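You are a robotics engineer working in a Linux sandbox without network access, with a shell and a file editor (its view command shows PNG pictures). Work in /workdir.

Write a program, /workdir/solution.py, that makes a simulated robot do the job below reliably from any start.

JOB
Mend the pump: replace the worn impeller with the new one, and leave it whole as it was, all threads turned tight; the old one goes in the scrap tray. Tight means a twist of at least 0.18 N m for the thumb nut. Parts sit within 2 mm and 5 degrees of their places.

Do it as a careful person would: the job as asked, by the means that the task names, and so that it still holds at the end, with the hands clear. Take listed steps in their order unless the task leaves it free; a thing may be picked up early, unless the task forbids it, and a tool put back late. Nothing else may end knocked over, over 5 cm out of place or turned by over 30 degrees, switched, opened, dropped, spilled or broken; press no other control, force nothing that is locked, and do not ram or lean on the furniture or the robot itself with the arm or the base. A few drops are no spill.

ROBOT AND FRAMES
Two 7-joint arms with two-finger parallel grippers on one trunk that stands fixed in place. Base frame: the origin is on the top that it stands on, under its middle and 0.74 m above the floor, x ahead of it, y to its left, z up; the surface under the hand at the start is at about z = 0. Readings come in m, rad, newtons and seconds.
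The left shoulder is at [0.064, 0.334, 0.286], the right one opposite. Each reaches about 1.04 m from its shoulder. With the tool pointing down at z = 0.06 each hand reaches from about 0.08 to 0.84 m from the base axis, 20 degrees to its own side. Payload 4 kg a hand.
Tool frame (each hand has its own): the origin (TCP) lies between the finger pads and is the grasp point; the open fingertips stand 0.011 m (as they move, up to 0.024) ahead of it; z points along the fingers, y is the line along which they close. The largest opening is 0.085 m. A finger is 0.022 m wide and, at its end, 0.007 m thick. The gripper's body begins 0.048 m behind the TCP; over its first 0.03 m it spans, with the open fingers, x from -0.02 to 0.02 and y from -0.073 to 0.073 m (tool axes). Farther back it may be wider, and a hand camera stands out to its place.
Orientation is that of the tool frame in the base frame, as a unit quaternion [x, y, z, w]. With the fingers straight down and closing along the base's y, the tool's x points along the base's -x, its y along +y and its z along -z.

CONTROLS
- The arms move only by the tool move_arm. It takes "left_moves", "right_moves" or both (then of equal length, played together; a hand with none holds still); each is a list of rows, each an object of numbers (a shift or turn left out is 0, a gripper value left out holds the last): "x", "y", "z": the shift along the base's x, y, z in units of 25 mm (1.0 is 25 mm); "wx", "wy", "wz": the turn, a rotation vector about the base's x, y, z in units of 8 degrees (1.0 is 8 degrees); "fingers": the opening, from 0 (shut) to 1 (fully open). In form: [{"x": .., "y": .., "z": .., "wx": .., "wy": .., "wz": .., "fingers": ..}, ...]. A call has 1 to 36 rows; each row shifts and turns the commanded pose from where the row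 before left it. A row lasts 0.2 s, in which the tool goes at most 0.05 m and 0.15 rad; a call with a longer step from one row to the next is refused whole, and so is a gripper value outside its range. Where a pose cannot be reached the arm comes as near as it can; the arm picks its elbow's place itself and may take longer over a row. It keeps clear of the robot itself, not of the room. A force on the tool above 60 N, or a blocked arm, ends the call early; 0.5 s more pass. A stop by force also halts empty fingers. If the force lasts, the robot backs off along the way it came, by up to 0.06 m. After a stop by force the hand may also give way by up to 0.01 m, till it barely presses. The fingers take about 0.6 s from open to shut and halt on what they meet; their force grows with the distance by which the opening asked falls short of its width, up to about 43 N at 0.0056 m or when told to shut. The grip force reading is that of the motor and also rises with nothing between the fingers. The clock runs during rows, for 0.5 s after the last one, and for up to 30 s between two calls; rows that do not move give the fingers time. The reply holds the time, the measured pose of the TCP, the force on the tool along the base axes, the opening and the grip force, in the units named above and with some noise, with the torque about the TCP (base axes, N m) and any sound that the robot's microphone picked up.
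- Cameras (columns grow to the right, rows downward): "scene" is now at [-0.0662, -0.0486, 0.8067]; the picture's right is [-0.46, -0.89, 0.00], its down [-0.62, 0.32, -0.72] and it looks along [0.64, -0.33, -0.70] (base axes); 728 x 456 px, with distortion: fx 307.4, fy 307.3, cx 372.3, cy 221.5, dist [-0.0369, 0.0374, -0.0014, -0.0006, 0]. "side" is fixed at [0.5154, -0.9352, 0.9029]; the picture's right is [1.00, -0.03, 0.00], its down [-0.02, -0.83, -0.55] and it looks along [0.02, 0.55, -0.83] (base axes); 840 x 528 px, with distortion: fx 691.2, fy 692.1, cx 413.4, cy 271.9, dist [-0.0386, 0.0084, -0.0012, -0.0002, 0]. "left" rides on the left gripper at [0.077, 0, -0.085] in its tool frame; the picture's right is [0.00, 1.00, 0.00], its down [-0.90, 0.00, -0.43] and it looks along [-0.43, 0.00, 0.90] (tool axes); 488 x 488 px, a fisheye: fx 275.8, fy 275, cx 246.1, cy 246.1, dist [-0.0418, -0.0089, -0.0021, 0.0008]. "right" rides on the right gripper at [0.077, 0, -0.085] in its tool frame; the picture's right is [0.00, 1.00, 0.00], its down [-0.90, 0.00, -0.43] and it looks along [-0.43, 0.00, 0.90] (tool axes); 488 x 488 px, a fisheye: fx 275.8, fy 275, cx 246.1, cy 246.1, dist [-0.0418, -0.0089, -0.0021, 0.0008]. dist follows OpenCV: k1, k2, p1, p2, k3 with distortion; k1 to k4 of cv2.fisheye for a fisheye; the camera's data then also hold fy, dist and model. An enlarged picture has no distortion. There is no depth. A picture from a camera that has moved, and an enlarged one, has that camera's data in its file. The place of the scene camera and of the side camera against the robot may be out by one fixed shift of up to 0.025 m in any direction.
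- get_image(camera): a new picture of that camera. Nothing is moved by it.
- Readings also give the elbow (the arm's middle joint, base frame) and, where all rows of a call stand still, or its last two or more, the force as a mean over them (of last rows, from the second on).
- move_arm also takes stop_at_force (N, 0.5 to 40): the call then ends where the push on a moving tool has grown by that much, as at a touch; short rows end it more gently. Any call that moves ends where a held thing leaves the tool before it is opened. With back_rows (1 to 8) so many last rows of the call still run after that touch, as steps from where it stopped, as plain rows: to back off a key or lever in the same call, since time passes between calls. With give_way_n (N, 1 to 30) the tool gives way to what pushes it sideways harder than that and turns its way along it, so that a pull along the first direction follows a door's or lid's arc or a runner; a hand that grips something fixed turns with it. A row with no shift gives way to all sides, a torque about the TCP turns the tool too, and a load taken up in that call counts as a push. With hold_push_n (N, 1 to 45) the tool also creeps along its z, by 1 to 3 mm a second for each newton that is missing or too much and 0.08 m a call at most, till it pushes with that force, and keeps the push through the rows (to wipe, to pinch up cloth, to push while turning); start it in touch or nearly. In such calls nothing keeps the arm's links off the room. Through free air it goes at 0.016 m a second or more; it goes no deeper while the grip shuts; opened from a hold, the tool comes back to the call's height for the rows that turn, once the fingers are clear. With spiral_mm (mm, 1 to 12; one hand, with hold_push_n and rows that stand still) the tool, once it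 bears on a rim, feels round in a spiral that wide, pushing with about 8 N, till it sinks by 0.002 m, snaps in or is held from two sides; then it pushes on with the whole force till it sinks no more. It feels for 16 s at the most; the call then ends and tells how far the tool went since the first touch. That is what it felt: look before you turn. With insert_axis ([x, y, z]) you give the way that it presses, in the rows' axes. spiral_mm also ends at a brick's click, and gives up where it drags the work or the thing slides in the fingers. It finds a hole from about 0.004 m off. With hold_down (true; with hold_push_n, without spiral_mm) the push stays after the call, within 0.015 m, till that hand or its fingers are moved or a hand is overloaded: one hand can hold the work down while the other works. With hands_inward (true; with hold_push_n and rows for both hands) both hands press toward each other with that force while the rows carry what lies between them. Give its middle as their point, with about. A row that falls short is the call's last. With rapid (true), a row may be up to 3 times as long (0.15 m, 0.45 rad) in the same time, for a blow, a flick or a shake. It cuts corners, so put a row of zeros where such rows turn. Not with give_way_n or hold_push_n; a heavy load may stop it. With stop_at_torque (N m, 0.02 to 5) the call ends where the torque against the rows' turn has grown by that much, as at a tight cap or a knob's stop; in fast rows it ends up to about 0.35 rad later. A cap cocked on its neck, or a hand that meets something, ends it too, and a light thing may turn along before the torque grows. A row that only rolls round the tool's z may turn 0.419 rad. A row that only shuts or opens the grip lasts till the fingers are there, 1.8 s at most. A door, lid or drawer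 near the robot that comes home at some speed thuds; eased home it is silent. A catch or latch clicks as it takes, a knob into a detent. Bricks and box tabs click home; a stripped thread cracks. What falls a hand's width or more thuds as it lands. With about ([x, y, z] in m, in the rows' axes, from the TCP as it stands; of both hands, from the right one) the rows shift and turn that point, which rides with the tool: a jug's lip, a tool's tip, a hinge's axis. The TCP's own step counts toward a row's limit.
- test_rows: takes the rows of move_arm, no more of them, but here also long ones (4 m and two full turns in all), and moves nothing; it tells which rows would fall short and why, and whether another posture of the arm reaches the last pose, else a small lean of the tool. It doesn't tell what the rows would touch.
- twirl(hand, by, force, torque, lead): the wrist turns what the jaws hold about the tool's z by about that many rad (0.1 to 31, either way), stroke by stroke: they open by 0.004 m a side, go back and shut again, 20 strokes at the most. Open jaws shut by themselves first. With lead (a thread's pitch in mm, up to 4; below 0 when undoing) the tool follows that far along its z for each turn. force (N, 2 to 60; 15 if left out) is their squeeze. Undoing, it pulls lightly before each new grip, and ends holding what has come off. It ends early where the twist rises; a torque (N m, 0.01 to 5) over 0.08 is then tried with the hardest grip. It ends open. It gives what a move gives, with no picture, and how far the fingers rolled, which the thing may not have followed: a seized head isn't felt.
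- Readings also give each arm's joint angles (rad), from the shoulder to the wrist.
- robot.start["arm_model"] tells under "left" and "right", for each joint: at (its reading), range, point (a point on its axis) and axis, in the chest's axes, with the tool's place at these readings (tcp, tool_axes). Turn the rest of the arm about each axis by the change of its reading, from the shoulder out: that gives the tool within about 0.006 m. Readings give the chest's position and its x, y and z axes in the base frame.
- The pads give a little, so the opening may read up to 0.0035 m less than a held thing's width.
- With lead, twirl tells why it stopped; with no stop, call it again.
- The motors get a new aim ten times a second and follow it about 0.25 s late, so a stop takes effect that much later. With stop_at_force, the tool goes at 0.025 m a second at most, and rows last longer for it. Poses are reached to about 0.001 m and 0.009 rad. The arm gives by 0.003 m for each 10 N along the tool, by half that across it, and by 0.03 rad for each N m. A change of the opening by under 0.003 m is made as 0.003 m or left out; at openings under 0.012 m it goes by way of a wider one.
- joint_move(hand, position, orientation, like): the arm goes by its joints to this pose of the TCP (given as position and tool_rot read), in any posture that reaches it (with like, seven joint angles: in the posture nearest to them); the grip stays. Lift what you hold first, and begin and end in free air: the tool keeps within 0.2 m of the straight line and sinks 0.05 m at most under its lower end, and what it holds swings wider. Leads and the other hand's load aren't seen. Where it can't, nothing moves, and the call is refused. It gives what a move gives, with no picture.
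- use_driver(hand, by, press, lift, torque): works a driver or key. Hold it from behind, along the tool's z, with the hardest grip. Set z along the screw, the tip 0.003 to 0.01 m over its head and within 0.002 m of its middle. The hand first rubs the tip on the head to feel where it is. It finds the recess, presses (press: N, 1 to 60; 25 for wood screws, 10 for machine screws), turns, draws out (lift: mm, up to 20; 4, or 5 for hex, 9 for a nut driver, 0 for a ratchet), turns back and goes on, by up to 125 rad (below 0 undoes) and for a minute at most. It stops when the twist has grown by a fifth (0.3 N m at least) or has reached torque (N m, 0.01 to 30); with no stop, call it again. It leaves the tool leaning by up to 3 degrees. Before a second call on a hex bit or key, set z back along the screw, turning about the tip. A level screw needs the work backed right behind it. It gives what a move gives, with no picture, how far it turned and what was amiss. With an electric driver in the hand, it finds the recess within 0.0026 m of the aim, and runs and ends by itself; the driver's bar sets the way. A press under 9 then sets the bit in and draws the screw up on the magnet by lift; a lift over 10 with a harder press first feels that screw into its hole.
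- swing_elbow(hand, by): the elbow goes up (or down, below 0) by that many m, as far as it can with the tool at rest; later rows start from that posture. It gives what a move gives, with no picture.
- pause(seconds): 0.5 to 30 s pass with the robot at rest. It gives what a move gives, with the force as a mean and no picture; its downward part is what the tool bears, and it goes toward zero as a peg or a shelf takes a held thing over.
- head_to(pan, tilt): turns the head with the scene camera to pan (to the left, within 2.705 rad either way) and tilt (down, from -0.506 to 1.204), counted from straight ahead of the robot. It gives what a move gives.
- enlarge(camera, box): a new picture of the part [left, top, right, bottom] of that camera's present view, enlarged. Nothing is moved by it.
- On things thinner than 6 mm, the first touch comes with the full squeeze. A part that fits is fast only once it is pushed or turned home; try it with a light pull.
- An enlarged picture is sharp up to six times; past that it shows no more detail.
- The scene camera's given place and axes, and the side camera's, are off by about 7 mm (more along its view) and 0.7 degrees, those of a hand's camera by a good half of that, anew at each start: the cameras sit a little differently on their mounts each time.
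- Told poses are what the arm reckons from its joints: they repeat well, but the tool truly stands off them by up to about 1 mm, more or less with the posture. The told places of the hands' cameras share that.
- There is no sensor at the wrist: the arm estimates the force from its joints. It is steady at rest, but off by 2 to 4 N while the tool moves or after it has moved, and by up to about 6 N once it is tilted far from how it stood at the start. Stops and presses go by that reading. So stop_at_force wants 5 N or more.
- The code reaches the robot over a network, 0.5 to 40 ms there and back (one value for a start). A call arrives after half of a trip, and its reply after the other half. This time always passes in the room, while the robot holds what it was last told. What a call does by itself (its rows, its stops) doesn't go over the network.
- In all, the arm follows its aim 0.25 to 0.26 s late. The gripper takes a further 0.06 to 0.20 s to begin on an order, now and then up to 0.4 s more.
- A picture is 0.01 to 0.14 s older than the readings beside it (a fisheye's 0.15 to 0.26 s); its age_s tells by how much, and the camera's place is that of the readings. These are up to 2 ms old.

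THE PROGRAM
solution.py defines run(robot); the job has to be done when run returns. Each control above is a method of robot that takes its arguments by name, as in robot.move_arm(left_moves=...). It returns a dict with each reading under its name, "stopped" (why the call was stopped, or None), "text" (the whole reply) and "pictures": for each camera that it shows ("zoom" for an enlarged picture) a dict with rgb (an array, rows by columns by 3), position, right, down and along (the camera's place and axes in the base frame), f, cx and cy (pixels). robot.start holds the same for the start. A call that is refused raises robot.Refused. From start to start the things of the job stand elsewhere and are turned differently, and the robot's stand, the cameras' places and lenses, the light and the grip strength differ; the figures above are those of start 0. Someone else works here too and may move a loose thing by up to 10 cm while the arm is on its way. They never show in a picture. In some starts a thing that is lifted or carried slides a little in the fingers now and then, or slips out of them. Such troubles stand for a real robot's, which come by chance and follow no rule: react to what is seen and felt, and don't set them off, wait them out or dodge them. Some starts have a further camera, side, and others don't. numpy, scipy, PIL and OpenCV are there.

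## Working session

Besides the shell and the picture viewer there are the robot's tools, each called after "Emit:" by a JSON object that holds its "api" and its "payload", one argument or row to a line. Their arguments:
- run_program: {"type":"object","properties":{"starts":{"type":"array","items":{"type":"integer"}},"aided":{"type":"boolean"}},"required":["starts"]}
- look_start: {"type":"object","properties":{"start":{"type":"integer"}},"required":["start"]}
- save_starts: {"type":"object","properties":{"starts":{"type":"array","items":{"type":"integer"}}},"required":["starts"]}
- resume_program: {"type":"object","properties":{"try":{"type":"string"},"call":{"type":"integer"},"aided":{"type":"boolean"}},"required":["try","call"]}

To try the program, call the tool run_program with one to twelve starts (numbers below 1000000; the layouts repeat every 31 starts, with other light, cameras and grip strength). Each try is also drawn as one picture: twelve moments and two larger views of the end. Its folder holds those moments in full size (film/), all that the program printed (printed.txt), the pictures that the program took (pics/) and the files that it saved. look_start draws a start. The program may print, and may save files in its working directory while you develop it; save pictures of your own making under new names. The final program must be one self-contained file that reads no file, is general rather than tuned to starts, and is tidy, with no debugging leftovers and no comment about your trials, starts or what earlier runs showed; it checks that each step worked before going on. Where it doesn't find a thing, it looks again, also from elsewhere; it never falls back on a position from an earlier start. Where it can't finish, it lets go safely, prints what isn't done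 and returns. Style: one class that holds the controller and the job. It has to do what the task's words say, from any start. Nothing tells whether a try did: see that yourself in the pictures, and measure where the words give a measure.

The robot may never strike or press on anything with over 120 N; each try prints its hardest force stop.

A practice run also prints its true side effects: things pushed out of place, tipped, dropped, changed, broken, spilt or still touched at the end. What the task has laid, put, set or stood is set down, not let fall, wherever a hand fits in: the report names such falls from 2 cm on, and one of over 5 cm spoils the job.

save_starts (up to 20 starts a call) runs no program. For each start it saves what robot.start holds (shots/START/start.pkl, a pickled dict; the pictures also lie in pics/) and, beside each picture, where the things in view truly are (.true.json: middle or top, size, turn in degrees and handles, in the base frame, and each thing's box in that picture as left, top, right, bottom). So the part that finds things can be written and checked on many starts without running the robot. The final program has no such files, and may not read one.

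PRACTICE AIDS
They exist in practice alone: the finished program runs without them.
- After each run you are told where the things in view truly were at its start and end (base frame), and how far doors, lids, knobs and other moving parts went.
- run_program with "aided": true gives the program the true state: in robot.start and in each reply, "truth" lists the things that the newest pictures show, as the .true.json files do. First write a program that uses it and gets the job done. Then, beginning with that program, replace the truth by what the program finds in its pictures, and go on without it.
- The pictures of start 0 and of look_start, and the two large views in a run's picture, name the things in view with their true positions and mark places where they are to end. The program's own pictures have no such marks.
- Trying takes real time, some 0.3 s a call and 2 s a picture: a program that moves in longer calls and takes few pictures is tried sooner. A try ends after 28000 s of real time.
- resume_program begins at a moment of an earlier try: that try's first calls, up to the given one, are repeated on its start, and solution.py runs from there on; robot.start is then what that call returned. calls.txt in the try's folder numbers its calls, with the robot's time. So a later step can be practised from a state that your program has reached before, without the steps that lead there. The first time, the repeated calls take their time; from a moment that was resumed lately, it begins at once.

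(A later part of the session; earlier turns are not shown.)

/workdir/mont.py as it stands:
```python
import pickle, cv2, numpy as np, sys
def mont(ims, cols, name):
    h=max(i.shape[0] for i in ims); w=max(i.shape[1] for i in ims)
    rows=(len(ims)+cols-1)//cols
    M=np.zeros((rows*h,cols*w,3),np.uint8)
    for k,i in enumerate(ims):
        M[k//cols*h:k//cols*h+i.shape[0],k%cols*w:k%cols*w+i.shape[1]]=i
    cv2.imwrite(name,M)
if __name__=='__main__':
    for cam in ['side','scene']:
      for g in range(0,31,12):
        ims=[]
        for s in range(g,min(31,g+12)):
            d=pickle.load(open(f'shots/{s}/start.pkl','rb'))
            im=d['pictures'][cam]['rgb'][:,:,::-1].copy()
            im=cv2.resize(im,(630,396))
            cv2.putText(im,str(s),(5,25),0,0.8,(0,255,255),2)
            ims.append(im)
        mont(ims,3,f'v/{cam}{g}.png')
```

View /workdir/v/side0.png

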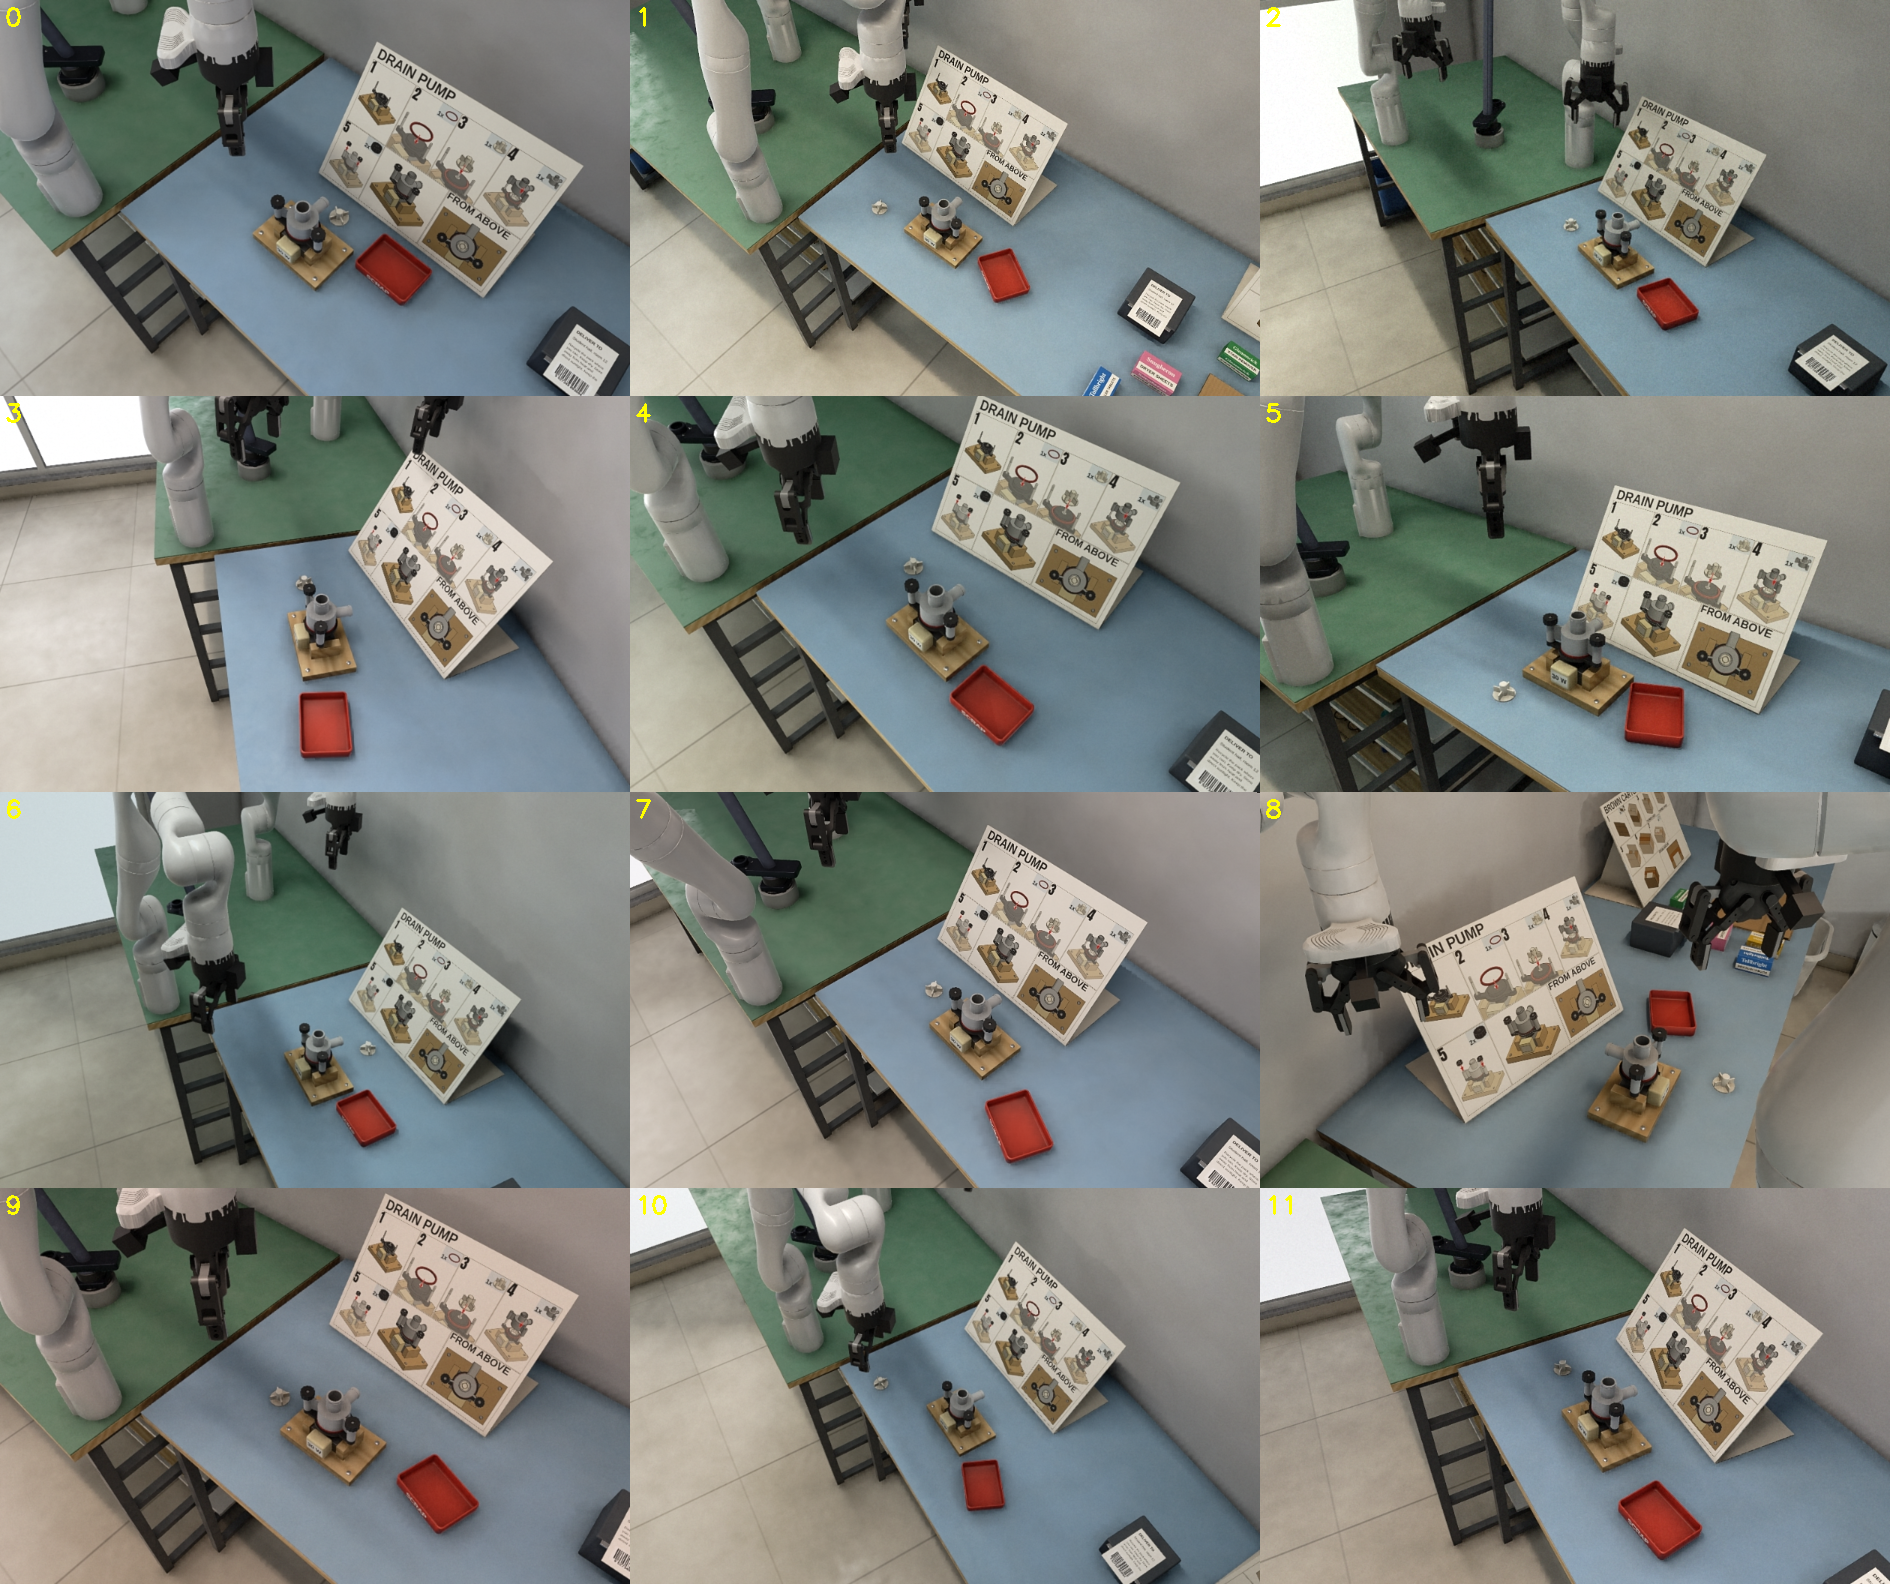

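```bash
cd /workdir; cat > solution.py <<'E'
import numpy as np, pickle
def run(robot):
    print([m for m in dir(robot) if not m.startswith('__')])
    r=robot.enlarge(camera='side', box=[420,50,780,400]); print(r['text']); print({k:(v if k!='rgb' else v.shape) for k,v in r['pictures']['zoom'].items()})
    r=robot.enlarge(camera='side', box=[330,240,480,390])
    r=robot.enlarge(camera='side', box=[480,130,660,280])
    r=robot.enlarge(camera='right', box=[180,160,310,290]); print({k:(v if k!='rgb' else v.shape) for k,v in r['pictures']['zoom'].items()})
    r=robot.move_arm(right_moves=[{'x':0.5,'z':-0.6}]*8)
    print(r.keys(), r['text'], list(r['pictures']))
    r=robot.get_image(camera='right')
    print(r.keys(), r['text'], list(r['pictures']))
    r=robot.enlarge(camera='right', box=[120,50,370,300])
E
```

```text
(no output)
```

Emit:
{"api": "run_program", "payload": {
  "starts": [0],
  "aided": true
}}

```text
start 0: the program ran to its end; ended at 3 s after 7 calls; force stops 0; side effects: none; picture: runs/003_start0/film.png
truly, at the start (base frame, m): pump gasket middle [0.523, -0.453, 0.074], turned -45.0 degrees; pump housing middle [0.534, -0.442, 0.107], turned -45.0 degrees; new impeller middle [0.598, -0.39, 0.013], turned 108.0 degrees; thumb nut middle [0.478, -0.427, 0.116], turned -45.0 degrees; thumb nut middle [0.549, -0.498, 0.116], turned -45.0 degrees; scrap tray top [0.692, -0.515, 0.004], turned -46.0 degrees; scrap tray middle [0.692, -0.515, 0.013], turned -46.0 degrees; pump leaflet middle [0.777, -0.359, 0.133], turned -45.0 degrees
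truly, at the end (base frame, m): pump gasket middle [0.523, -0.453, 0.074], turned -45.0 degrees; pump housing middle [0.534, -0.442, 0.107], turned -45.0 degrees; new impeller middle [0.598, -0.39, 0.013], turned 108.0 degrees; thumb nut middle [0.478, -0.427, 0.116], turned -45.0 degrees; thumb nut middle [0.549, -0.498, 0.116], turned -45.0 degrees; worn impeller middle [0.523, -0.453, 0.093], turned -45.0 degrees; scrap tray top [0.692, -0.515, 0.004], turned -46.0 degrees; scrap tray middle [0.692, -0.515, 0.013], turned -46.0 degrees; pump leaflet middle [0.777, -0.359, 0.133], turned -45.0 degrees
['Refused', '_answer', '_n', 'start']
1.49 times; it has an f, cx and cy of its own
{'position': array([ 0.5154, -0.9352,  0.9029]), 'right': array([ 0.9996, -0.0292,  0.    ]), 'down': array([-0.0244, -0.8339, -0.5514]), 'along': array([ 0.0161,  0.5512, -0.8342]), 'f': 1026.6, 'cx': 183.3, 'cy': 333.0, 'age_s': 0.034, 'rgb': (526, 840, 3)}
{'position': array([ 0.356 , -0.4536,  0.4397]), 'right': array([-3.e-04,  1.e+00, -8.e-04]), 'down': array([9.011e-01, 6.000e-04, 4.338e-01]), 'along': array([ 4.338e-01, -6.000e-04, -9.011e-01]), 'f': 974.6, 'cx': 248.1, 'cy': 325.8, 'age_s': 0.234, 'rgb': (488, 488, 3)}
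dict_keys(['stopped', 'text', 't', 'left_position', 'left_tool_rot', 'left_ft_force', 'left_wrist_torque', 'left_gripper_width', 'left_finger_force', 'left_joint angles', 'left_elbow', 'right_position', 'right_tool_rot', 'right_ft_force', 'right_wrist_torque', 'right_gripper_width', 'right_finger_force', 'right_joint angles', 'right_elbow', "right joints allow a turn about the tool's z of", 'chest position', 'chest axes', 'head pan, tilt', 'truth', 'pictures']) t: 2.5
left_position: [0.4556, -0.0611, 0.4088]
left_tool_rot: [0.0, 1.0, 0.0, 0.0]
left_ft_force: [0.0, -0.1, -0.1]
left_wrist_torque: [0.02, 0.0, -0.01]
left_gripper_width: 0.0853
left_finger_force: 0.0
left_joint angles: [0.749, 0.665, -0.091, 0.581, 0.059, 1.897, 2.34]
left_elbow: [0.2539, 0.1581, 0.6169]
right_position: [0.5342, -0.4538, 0.235]
right_tool_rot: [0.0, 1.0, -0.001, 0.001]
right_ft_force: [-0.1, 1.1, -0.2]
right_wrist_torque: [-0.17, -0.08, 0.08]
right_gripper_width: 0.0853
right_finger_force: 0.0
right_joint angles: [0.319, 0.621, 0.99, 1.48, -0.527, 1.321, -2.429]
right_elbow: [0.299, -0.2588, 0.6251]
right joints allow a turn about the tool's z of: [1.047, -6.283]
chest position: [0.0001, -0.0002, 0.2859]
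chest axes: [[1.0, 0.0, 0.0], [0.0, 1.0, 0.0], [0.0, 0.0, 1.0]]
head pan, tilt: [-0.478, 0.771] []
dict_keys(['stopped', 'text', 'taken', 'truth', 'pictures']) taken ['right']
```

```bash
cd /workdir; ls -R runs/003_start0; cat runs/003_start0/calls.txt
```

```text
runs/003_start0:
calls.txt
film
film.png
pics
printed.txt
solution.py

runs/003_start0/film:
00_0s.png
01_0s.png
02_0s.png
03_0s.png
04_0s.png
05_0s.png
06_3s.png
07_3s.png
08_3s.png
09_3s.png
10_3s.png
11_3s.png

runs/003_start0/pics:
000_left.json
000_left.png
000_right.json
000_right.png
000_scene.json
000_scene.png
000_side.json
000_side.png
001_zoom.json
001_zoom.png
002_zoom.json
002_zoom.png
003_zoom.json
003_zoom.png
004_zoom.json
004_zoom.png
006_right.json
006_right.png
007_zoom.json
007_zoom.png
1 0.1 s enlarge
2 0.1 s enlarge
3 0.2 s enlarge
4 0.2 s enlarge
5 2.5 s move_arm
6 2.5 s get_image
7 2.6 s enlarge
```

View /workdir/runs/003_start0/pics/001_zoom.png

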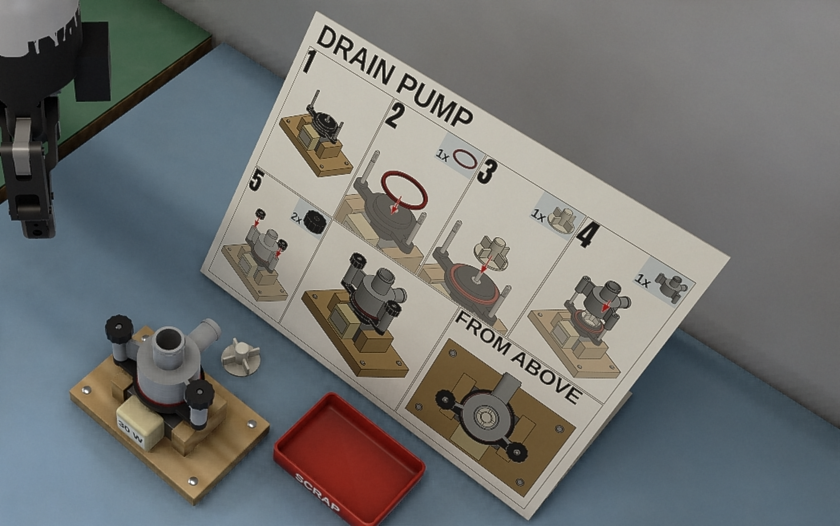

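View /workdir/runs/003_start0/pics/002_zoom.png

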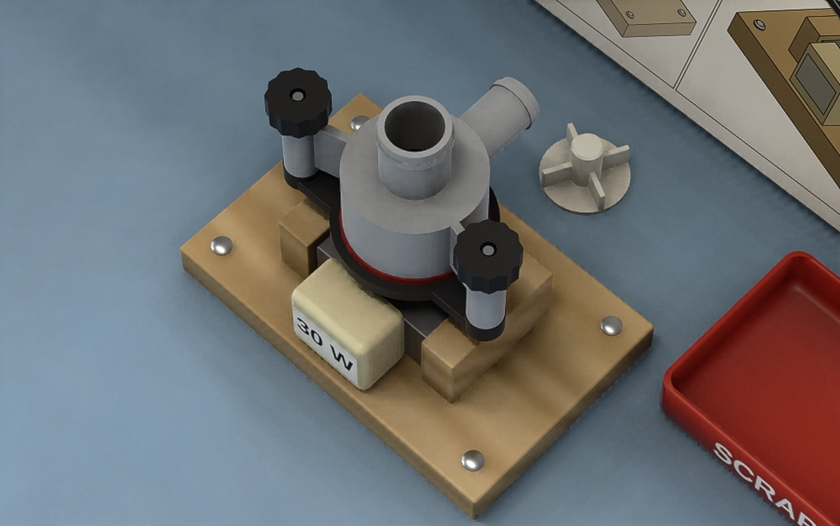

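View /workdir/runs/003_start0/pics/003_zoom.png

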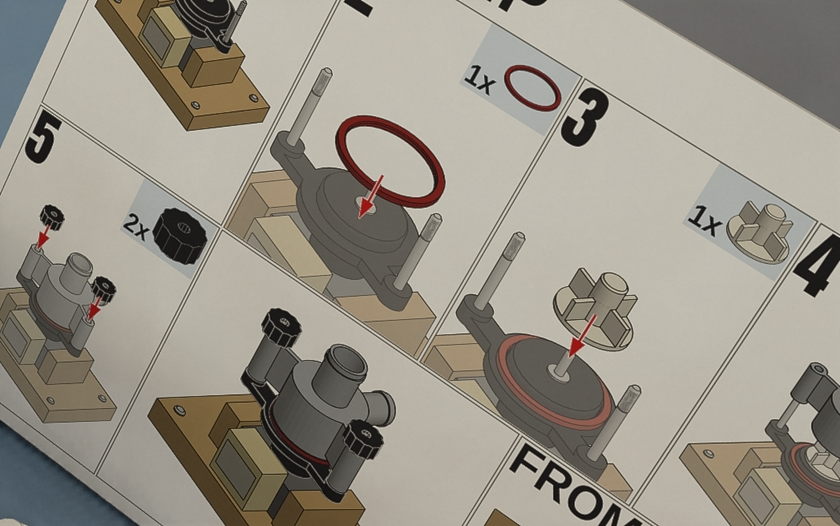

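View /workdir/runs/003_start0/pics/007_zoom.png

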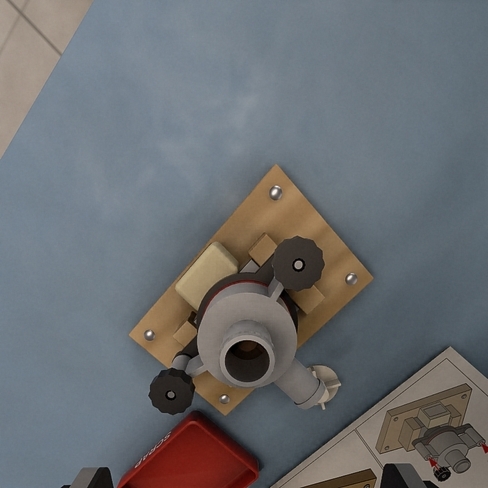

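```bash
cd /workdir; cat > cam.py <<'E'
import numpy as np, cv2, json
def Rm(p): return np.array([p['right'],p['down'],p['along']],float).T
def rays(p,uv):
    uv=np.asarray(uv,float).reshape(-1,1,2)
    K=np.array([[p['f'],0,p['cx']],[0,p.get('fy',p['f']),p['cy']],[0,0,1]])
    if p.get('model')=='fisheye': n=cv2.fisheye.undistortPoints(uv,K,np.array(p['dist'],float))
    elif 'dist' in p: n=cv2.undistortPoints(uv,K,np.array(p['dist'],float))
    else: n=(uv-[p['cx'],p['cy']])/p['f']
    n=n.reshape(-1,2); d=np.c_[n,np.ones(len(n))]@Rm(p).T
    return d/np.linalg.norm(d,axis=1,keepdims=True)
def onz(p,uv,z):
    d=rays(p,uv); o=np.array(p['position'])
    return o+d*((z-o[2])/d[:,2:3])
def proj(p,X):
    X=np.asarray(X,float).reshape(-1,3); c=(X-np.array(p['position']))@Rm(p)
    K=np.array([[p['f'],0,p['cx']],[0,p.get('fy',p['f']),p['cy']],[0,0,1]])
    if p.get('model')=='fisheye':
        r=np.hypot(c[:,0],c[:,1])+1e-12; th=np.arctan2(r,c[:,2]); k=p['dist']
        td=th*(1+k[0]*th**2+k[1]*th**4+k[2]*th**6+k[3]*th**8)
        return np.c_[K[0,0]*td*c[:,0]/r+K[0,2],K[1,1]*td*c[:,1]/r+K[1,2]]
    if 'dist' in p: return cv2.projectPoints(c,np.zeros(3),np.zeros(3),K,np.array(p['dist'],float))[0].reshape(-1,2)
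    return c[:,:2]/c[:,2:]*p['f']+[p['cx'],p['cy']]
def load(path):
    p=json.load(open(path.replace('.png','.json'))); p['rgb']=cv2.imread(path)[:,:,::-1].copy(); return p
def ortho(p,x0,x1,y0,y1,z,res):
    xs=np.arange(x0,x1,res); ys=np.arange(y1,y0,-res)
    X,Y=np.meshgrid(xs,ys); uv=proj(p,np.c_[X.ravel(),Y.ravel(),np.full(X.size,z)]).reshape(*X.shape,2).astype(np.float32)
    return cv2.remap(p['rgb'],uv[...,0],uv[...,1],cv2.INTER_LINEAR)
E
cat > t1.py <<'E'
import pickle,glob
from cam import *
from mont import mont
ims=[]
for s in range(31):
    d=pickle.load(open(f'shots/{s}/start.pkl','rb'))
    p=d['pictures']['side']
    sg=1 if s==2 else -1
    im=ortho(p,0.1,1.0,*( (0,0.95) if sg>0 else (-0.95,0)),0.01,0.003)[:,:,::-1].copy()
    hsv=cv2.cvtColor(p['rgb'],cv2.COLOR_RGB2HSV)
    m=(((hsv[...,0]<8)|(hsv[...,0]>172))&(hsv[...,1]>150)&(hsv[...,2]>50)).astype(np.uint8)
    n,l,st,c=cv2.connectedComponentsWithStats(m)
    k=1+np.argmax(st[1:,4]); P=onz(p,c[k],0.012)[0]
    print(s,P.round(3),'dist from shoulder',np.hypot(P[0]-.064,P[1]-sg*.334).round(3), 'base', np.hypot(P[0],P[1]).round(3))
    cv2.putText(im,str(s),(5,25),0,0.8,(0,255,255),2)
    ims.append(im)
mont(ims,6,'v/ortho.png')
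E
python3 t1.py
```

```text
0 [ 0.687 -0.498  0.012] dist from shoulder 0.644 base 0.849
1 [ 0.643 -0.58   0.012] dist from shoulder 0.629 base 0.866
2 [0.629 0.644 0.012] dist from shoulder 0.644 base 0.9
3 [ 0.614 -0.613  0.012] dist from shoulder 0.617 base 0.868
4 [ 0.645 -0.63   0.012] dist from shoulder 0.652 base 0.901
5 [ 0.679 -0.513  0.012] dist from shoulder 0.641 base 0.851
6 [ 0.714 -0.505  0.012] dist from shoulder 0.672 base 0.875
7 [ 0.662 -0.622  0.012] dist from shoulder 0.664 base 0.909
8 [ 0.765 -0.577  0.012] dist from shoulder 0.742 base 0.958
9 [ 0.711 -0.575  0.012] dist from shoulder 0.69 base 0.914
10 [ 0.667 -0.657  0.012] dist from shoulder 0.685 base 0.937
11 [ 0.668 -0.604  0.012] dist from shoulder 0.661 base 0.901
12 [ 0.668 -0.55   0.012] dist from shoulder 0.641 base 0.865
13 [ 0.773 -0.608  0.012] dist from shoulder 0.761 base 0.984
14 [ 0.67  -0.567  0.012] dist from shoulder 0.649 base 0.878
15 [ 0.764 -0.607  0.012] dist from shoulder 0.752 base 0.976
16 [ 0.722 -0.578  0.012] dist from shoulder 0.702 base 0.925
17 [ 0.722 -0.573  0.012] dist from shoulder 0.7 base 0.922
18 [ 0.77  -0.504  0.012] dist from shoulder 0.726 base 0.92
19 [ 0.726 -0.567  0.012] dist from shoulder 0.701 base 0.921
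20 [ 0.639 -0.599  0.012] dist from shoulder 0.633 base 0.875
21 [ 0.753 -0.553  0.012] dist from shoulder 0.723 base 0.934
22 [ 0.672 -0.599  0.012] dist from shoulder 0.663 base 0.9
23 [ 0.696 -0.538  0.012] dist from shoulder 0.664 base 0.879
24 [ 0.611 -0.61   0.012] dist from shoulder 0.613 base 0.863
25 [ 0.687 -0.602  0.012] dist from shoulder 0.678 base 0.914
26 [ 0.756 -0.57   0.012] dist from shoulder 0.731 base 0.947
27 [ 0.652 -0.659  0.012] dist from shoulder 0.672 base 0.928
28 [ 0.578 -0.666  0.012] dist from shoulder 0.611 base 0.881
29 [ 0.636 -0.714  0.012] dist from shoulder 0.687 base 0.956
30 [ 0.683 -0.54   0.012] dist from shoulder 0.653 base 0.871
```

View /workdir/v/ortho.png

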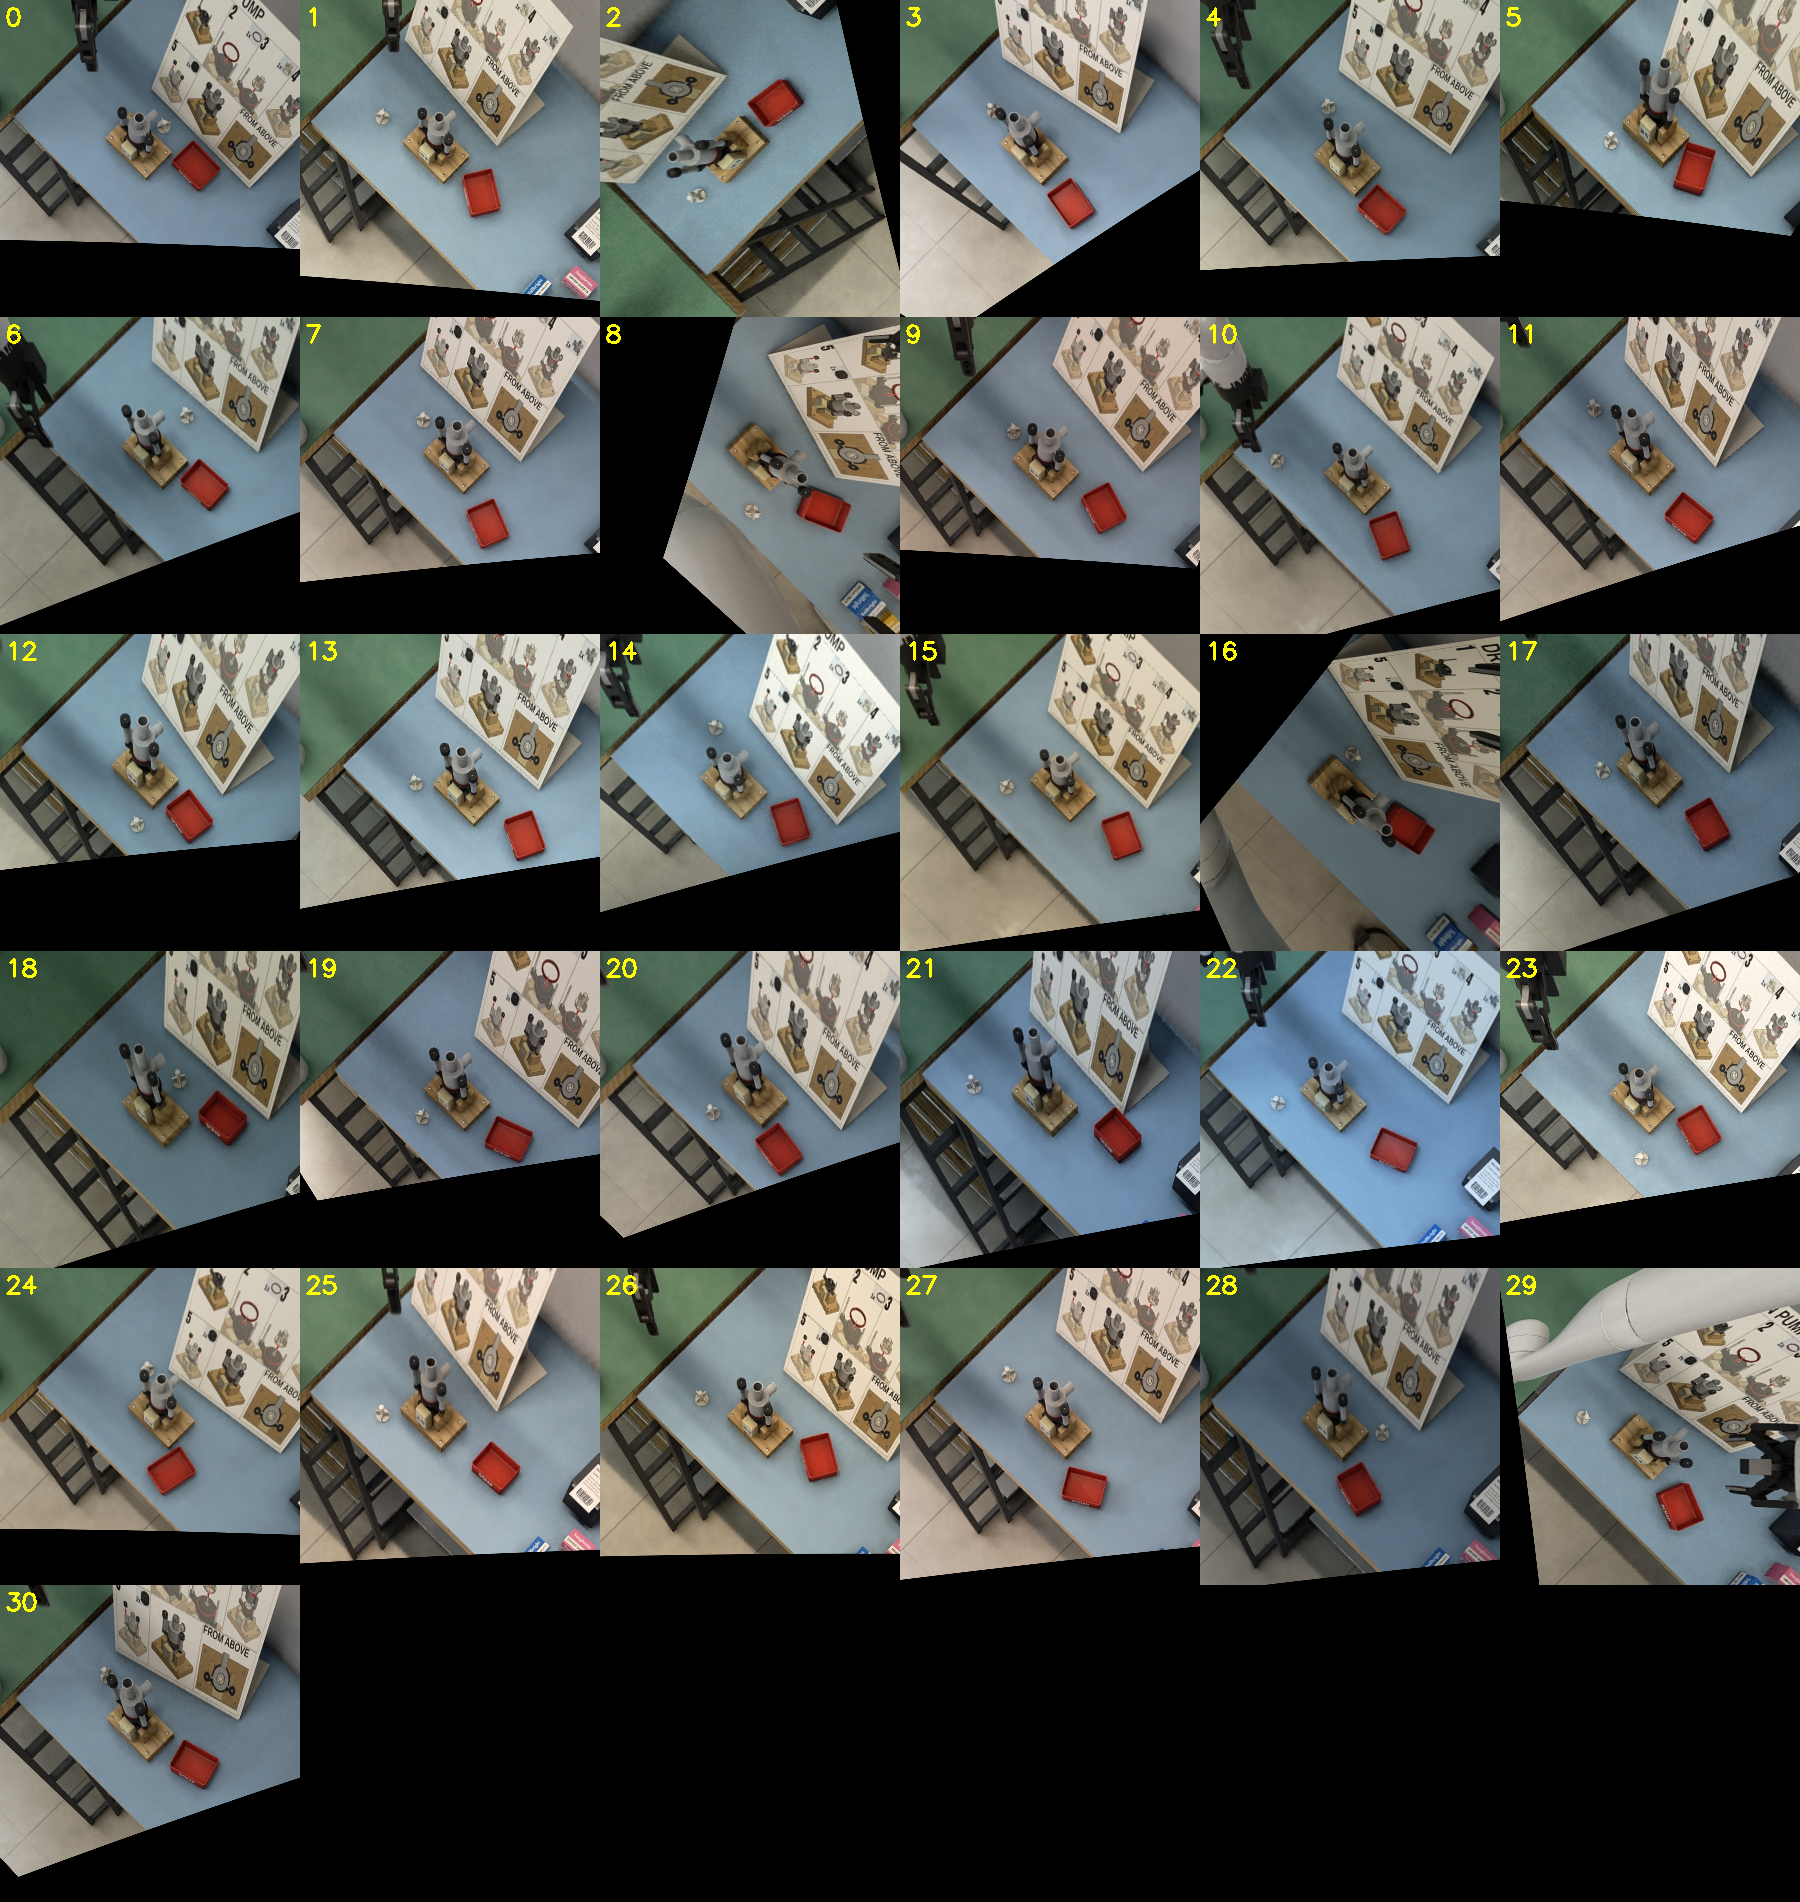

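```bash
cd /workdir; cat > base.py <<'E'
import numpy as np, pickle, cv2
from scipy.spatial.transform import Rotation as Rot
DOWN=np.diag([-1.,1,-1])
def Rz(a): return Rot.from_rotvec([0,0,a]).as_matrix()
def down(yaw): return Rz(yaw)@DOWN
class C:
    def __init__(s,robot,hand='right'):
        s.r=robot; s.h=hand; s.last=robot.start
    def keep(s,r):
        if 't' in r: s.last=r
        return r
    @property
    def pos(s): return np.array(s.last[s.h+'_position'])
    @property
    def R(s): return Rot.from_quat(s.last[s.h+'_tool_rot']).as_matrix()
    @property
    def yaw(s):
        M=s.R@DOWN; return np.arctan2(M[1,0],M[0,0])
    def show(s,tag=''):
        l=s.last;h=s.h
        extra=[x for x in l['text'].split('\n') if not x.startswith(('left_','right_','chest','head','t:'))]
        print(tag,'t',l['t'],l[h+'_position'],'rv',np.degrees(Rot.from_matrix(s.R@DOWN).as_rotvec()).round(2),'F',l[h+'_ft_force'],'T',l[h+'_wrist_torque'],'w',l[h+'_gripper_width'],'gf',l[h+'_finger_force'],'j7',l[h+'_joint angles'][6],'stop',l['stopped'],extra)
    def rows(s,d,w=(0,0,0),n=1,fingers=None):
        d=np.array(d,float)/n/.025; w=np.degrees(np.array(w,float))/n/8
        row=dict(x=d[0],y=d[1],z=d[2],wx=w[0],wy=w[1],wz=w[2]); row={k:float(v) for k,v in row.items()}
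        if fingers is not None: row['fingers']=fingers
        return [dict(row) for _ in range(n)]
    def send(s,rows,**k): return s.keep(s.r.move_arm(**{s.h+'_moves':rows},**k))
    def go(s,p,R=None,step=.03,fingers=None,**k):
        d=np.array(p)-s.pos; w=np.zeros(3) if R is None else Rot.from_matrix(R@s.R.T).as_rotvec()
        n=int(max(1,np.ceil(np.linalg.norm(d)/step),np.ceil(np.linalg.norm(w)/.14)))
        return s.send(s.rows(d,w,n,fingers),**k)
    def grip(s,w): return s.send([{'fingers':float(np.clip(w/.085,0,1))}])
    def truth(s,cam='side'):
        r=s.r.get_image(camera=cam); return r['truth']
    def zoom(s,cam,X,half):
        pass
E
cat base.py > solution.py; cat >> solution.py <<'E'
def run(robot):
    c=C(robot)
    print(robot.start['truth'])
    nut=np.array([.478,-.427,.116])
    c.go([.478,-.427,.2],down(0.8)); c.show('a')
    for i in range(3): c.go([.478,-.427,.2],down(0.8)); c.show('again')
    for i in range(3): c.send(c.rows([0,0,0])); c.show('zero')
    for i in range(4): c.send(c.rows([0.0003,0,0])); c.show('+x .3')
    for i in range(4): c.send(c.rows([-0.0003,0,0])); c.show('-x .3')
    c.grip(0); c.show('shut')
    c.go([.478,-.427,.16],down(0.8)); c.show()
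    c.go([.478,-.427,.135],down(0.8),step=.002,stop_at_force=5); c.show('touch')
    c.keep(robot.pause(seconds=.5)); c.show()
    robot.enlarge(camera='side', box=[250,60,550,360])
    c.go([.478,-.427,.17],down(0.8)); c.grip(.04); c.show()
    robot.get_image(camera='right')
    c.go([.478,-.427,.137],down(0.8),step=.01); c.show()
    c.go([.478,-.427,.137],down(0.8),step=.01); c.show()
    robot.get_image(camera='right')
    robot.enlarge(camera='side', box=[300,180,460,340])
    c.grip(0); c.show('grip')
    c.keep(robot.pause(seconds=.5)); c.show()
    r=robot.get_image(camera='right'); print(r['truth'])
    r=c.keep(robot.twirl(hand='right',by=-6.28,force=30,lead=-1.0)); c.show('twirl'); print(r['text'])
    r=robot.get_image(camera='right'); print(r['truth'])
    robot.enlarge(camera='side', box=[300,180,460,340])
E
```

```text
(no output)
```

Emit:
{"api": "run_program", "payload": {
  "starts": [0],
  "aided": true
}}

```text
start 0: the program ran to its end; ended at 60 s after 33 calls; force stops 0; side effects: none; picture: runs/004_start0/film.png
truly, at the start (base frame, m): pump gasket middle [0.523, -0.453, 0.074], turned -45.0 degrees; pump housing middle [0.534, -0.442, 0.107], turned -45.0 degrees; new impeller middle [0.598, -0.39, 0.013], turned 108.0 degrees; thumb nut middle [0.478, -0.427, 0.116], turned -45.0 degrees; thumb nut middle [0.549, -0.498, 0.116], turned -45.0 degrees; scrap tray top [0.692, -0.515, 0.004], turned -46.0 degrees; scrap tray middle [0.692, -0.515, 0.013], turned -46.0 degrees; pump leaflet middle [0.777, -0.359, 0.133], turned -45.0 degrees
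truly, at the end (base frame, m): pump gasket middle [0.523, -0.453, 0.074], turned -45.0 degrees; pump housing middle [0.534, -0.442, 0.107], turned -45.0 degrees; new impeller middle [0.598, -0.39, 0.013], turned 108.0 degrees; thumb nut middle [0.478, -0.427, 0.117], turned -45.0 degrees; thumb nut middle [0.549, -0.498, 0.116], turned -45.0 degrees; scrap tray top [0.692, -0.515, 0.004], turned -46.0 degrees; scrap tray middle [0.692, -0.515, 0.013], turned -46.0 degrees; pump leaflet middle [0.777, -0.359, 0.133], turned -45.0 degrees
.692, -0.515, 0.004], 'size': [0.114, 0.084], 'yaw': -46.0}, {'name': 'scrap tray', 'centre': [0.692, -0.515, 0.013], 'size': [0.12, 0.09, 0.025], 'yaw': -46.0, 'tilt': 0, 'foot_top_z': [0.0, 0.025]}, {'name': 'pump leaflet', 'centre': [0.777, -0.359, 0.133], 'size': [0.42, 0.193, 0.265], 'yaw': -45.0, 'tilt': 0, 'foot_top_z': [0.0, 0.265]}]
twirl t 59.7 [0.4785, -0.4273, 0.1383] rv [  -0.29   -0.   -135.48] F [-0.7, 1.3, 1.6] T [-0.2, -0.16, 0.07] w 0.0388 gf 0.0 j7 0.932 stop None ['fingers rolled: -6.283', 'strokes: 4']
t: 59.7
left_position: [0.4556, -0.0611, 0.4087]
left_tool_rot: [0.0, 1.0, 0.0, 0.0]
left_ft_force: [-0.2, -0.2, 0.0]
left_mean force: [-0.23, -0.07, -0.05]
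left_wrist_torque: [0.06, 0.0, -0.02]
left_gripper_width: 0.0853
left_finger_force: 0.0
left_joint angles: [0.749, 0.665, -0.093, 0.581, 0.059, 1.897, 2.34]
left_elbow: [0.254, 0.1581, 0.6169]
right_position: [0.4785, -0.4273, 0.1383]
right_tool_rot: [0.926, 0.379, -0.002, 0.0]
right_ft_force: [-0.7, 1.3, 1.6]
right_mean force: [-0.53, 1.16, 1.56]
right_wrist_torque: [-0.2, -0.16, 0.07]
right_gripper_width: 0.0388
right_finger_force: 0.0
right_joint angles: [-0.318, 0.492, -0.124, 1.813, 0.08, 0.843, 0.932]
right_elbow: [0.2469, -0.3972, 0.657]
chest position: [0.0001, -0.0002, 0.2859]
chest axes: [[1.0, 0.0, 0.0], [0.0, 1.0, 0.0], [0.0, 0.0, 1.0]]
head pan, tilt: [-0.478, 0.771]
fingers rolled: -6.283
strokes: 4
[{'name': 'pump gasket', 'centre': [0.523, -0.453, 0.074], 'size': [0.06, 0.06, 0.003], 'yaw': -45.0, 'tilt': 0, 'foot_top_z': [0.072, 0.075]}, {'name': 'pump housing', 'centre': [0.534, -0.442, 0.107], 'size': [0.115, 0.09, 0.064], 'yaw': -45.0, 'tilt': 0, 'foot_top_z': [0.075, 0.139]}, {'name': 'new impeller', 'centre': [0.598, -0.39, 0.013], 'size': [0.04, 0.04, 0.025], 'yaw': 108.0, 'tilt': 0, 'foot_top_z': [0.0, 0.025]}, {'name': 'thumb nut', 'centre': [0.478, -0.427, 0.117], 'size': [0.026, 0.026, 0.014], 'yaw': -45.0, 'tilt': 0, 'foot_top_z': [0.11, 0.124]}, {'name': 'thumb nut', 'centre': [0.549, -0.498, 0.116], 'size': [0.026, 0.026, 0.014], 'yaw': -45.0, 'tilt': 0, 'foot_top_z': [0.109, 0.123]}, {'name': 'scrap tray', 'top': [0.692, -0.515, 0.004], 'size': [0.114, 0.084], 'yaw': -46.0}, {'name': 'scrap tray', 'centre': [0.692, -0.515, 0.013], 'size': [0.12, 0.09, 0.025], 'yaw': -46.0, 'tilt': 0, 'foot_top_z': [0.0, 0.025]}, {'name': 'pump leaflet', 'centre': [0.777, -0.359, 0.133], 'size': [0.42, 0.193, 0.265], 'yaw': -45.0, 'tilt': 0, 'foot_top_z': [0.0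, 0.265]}]
```

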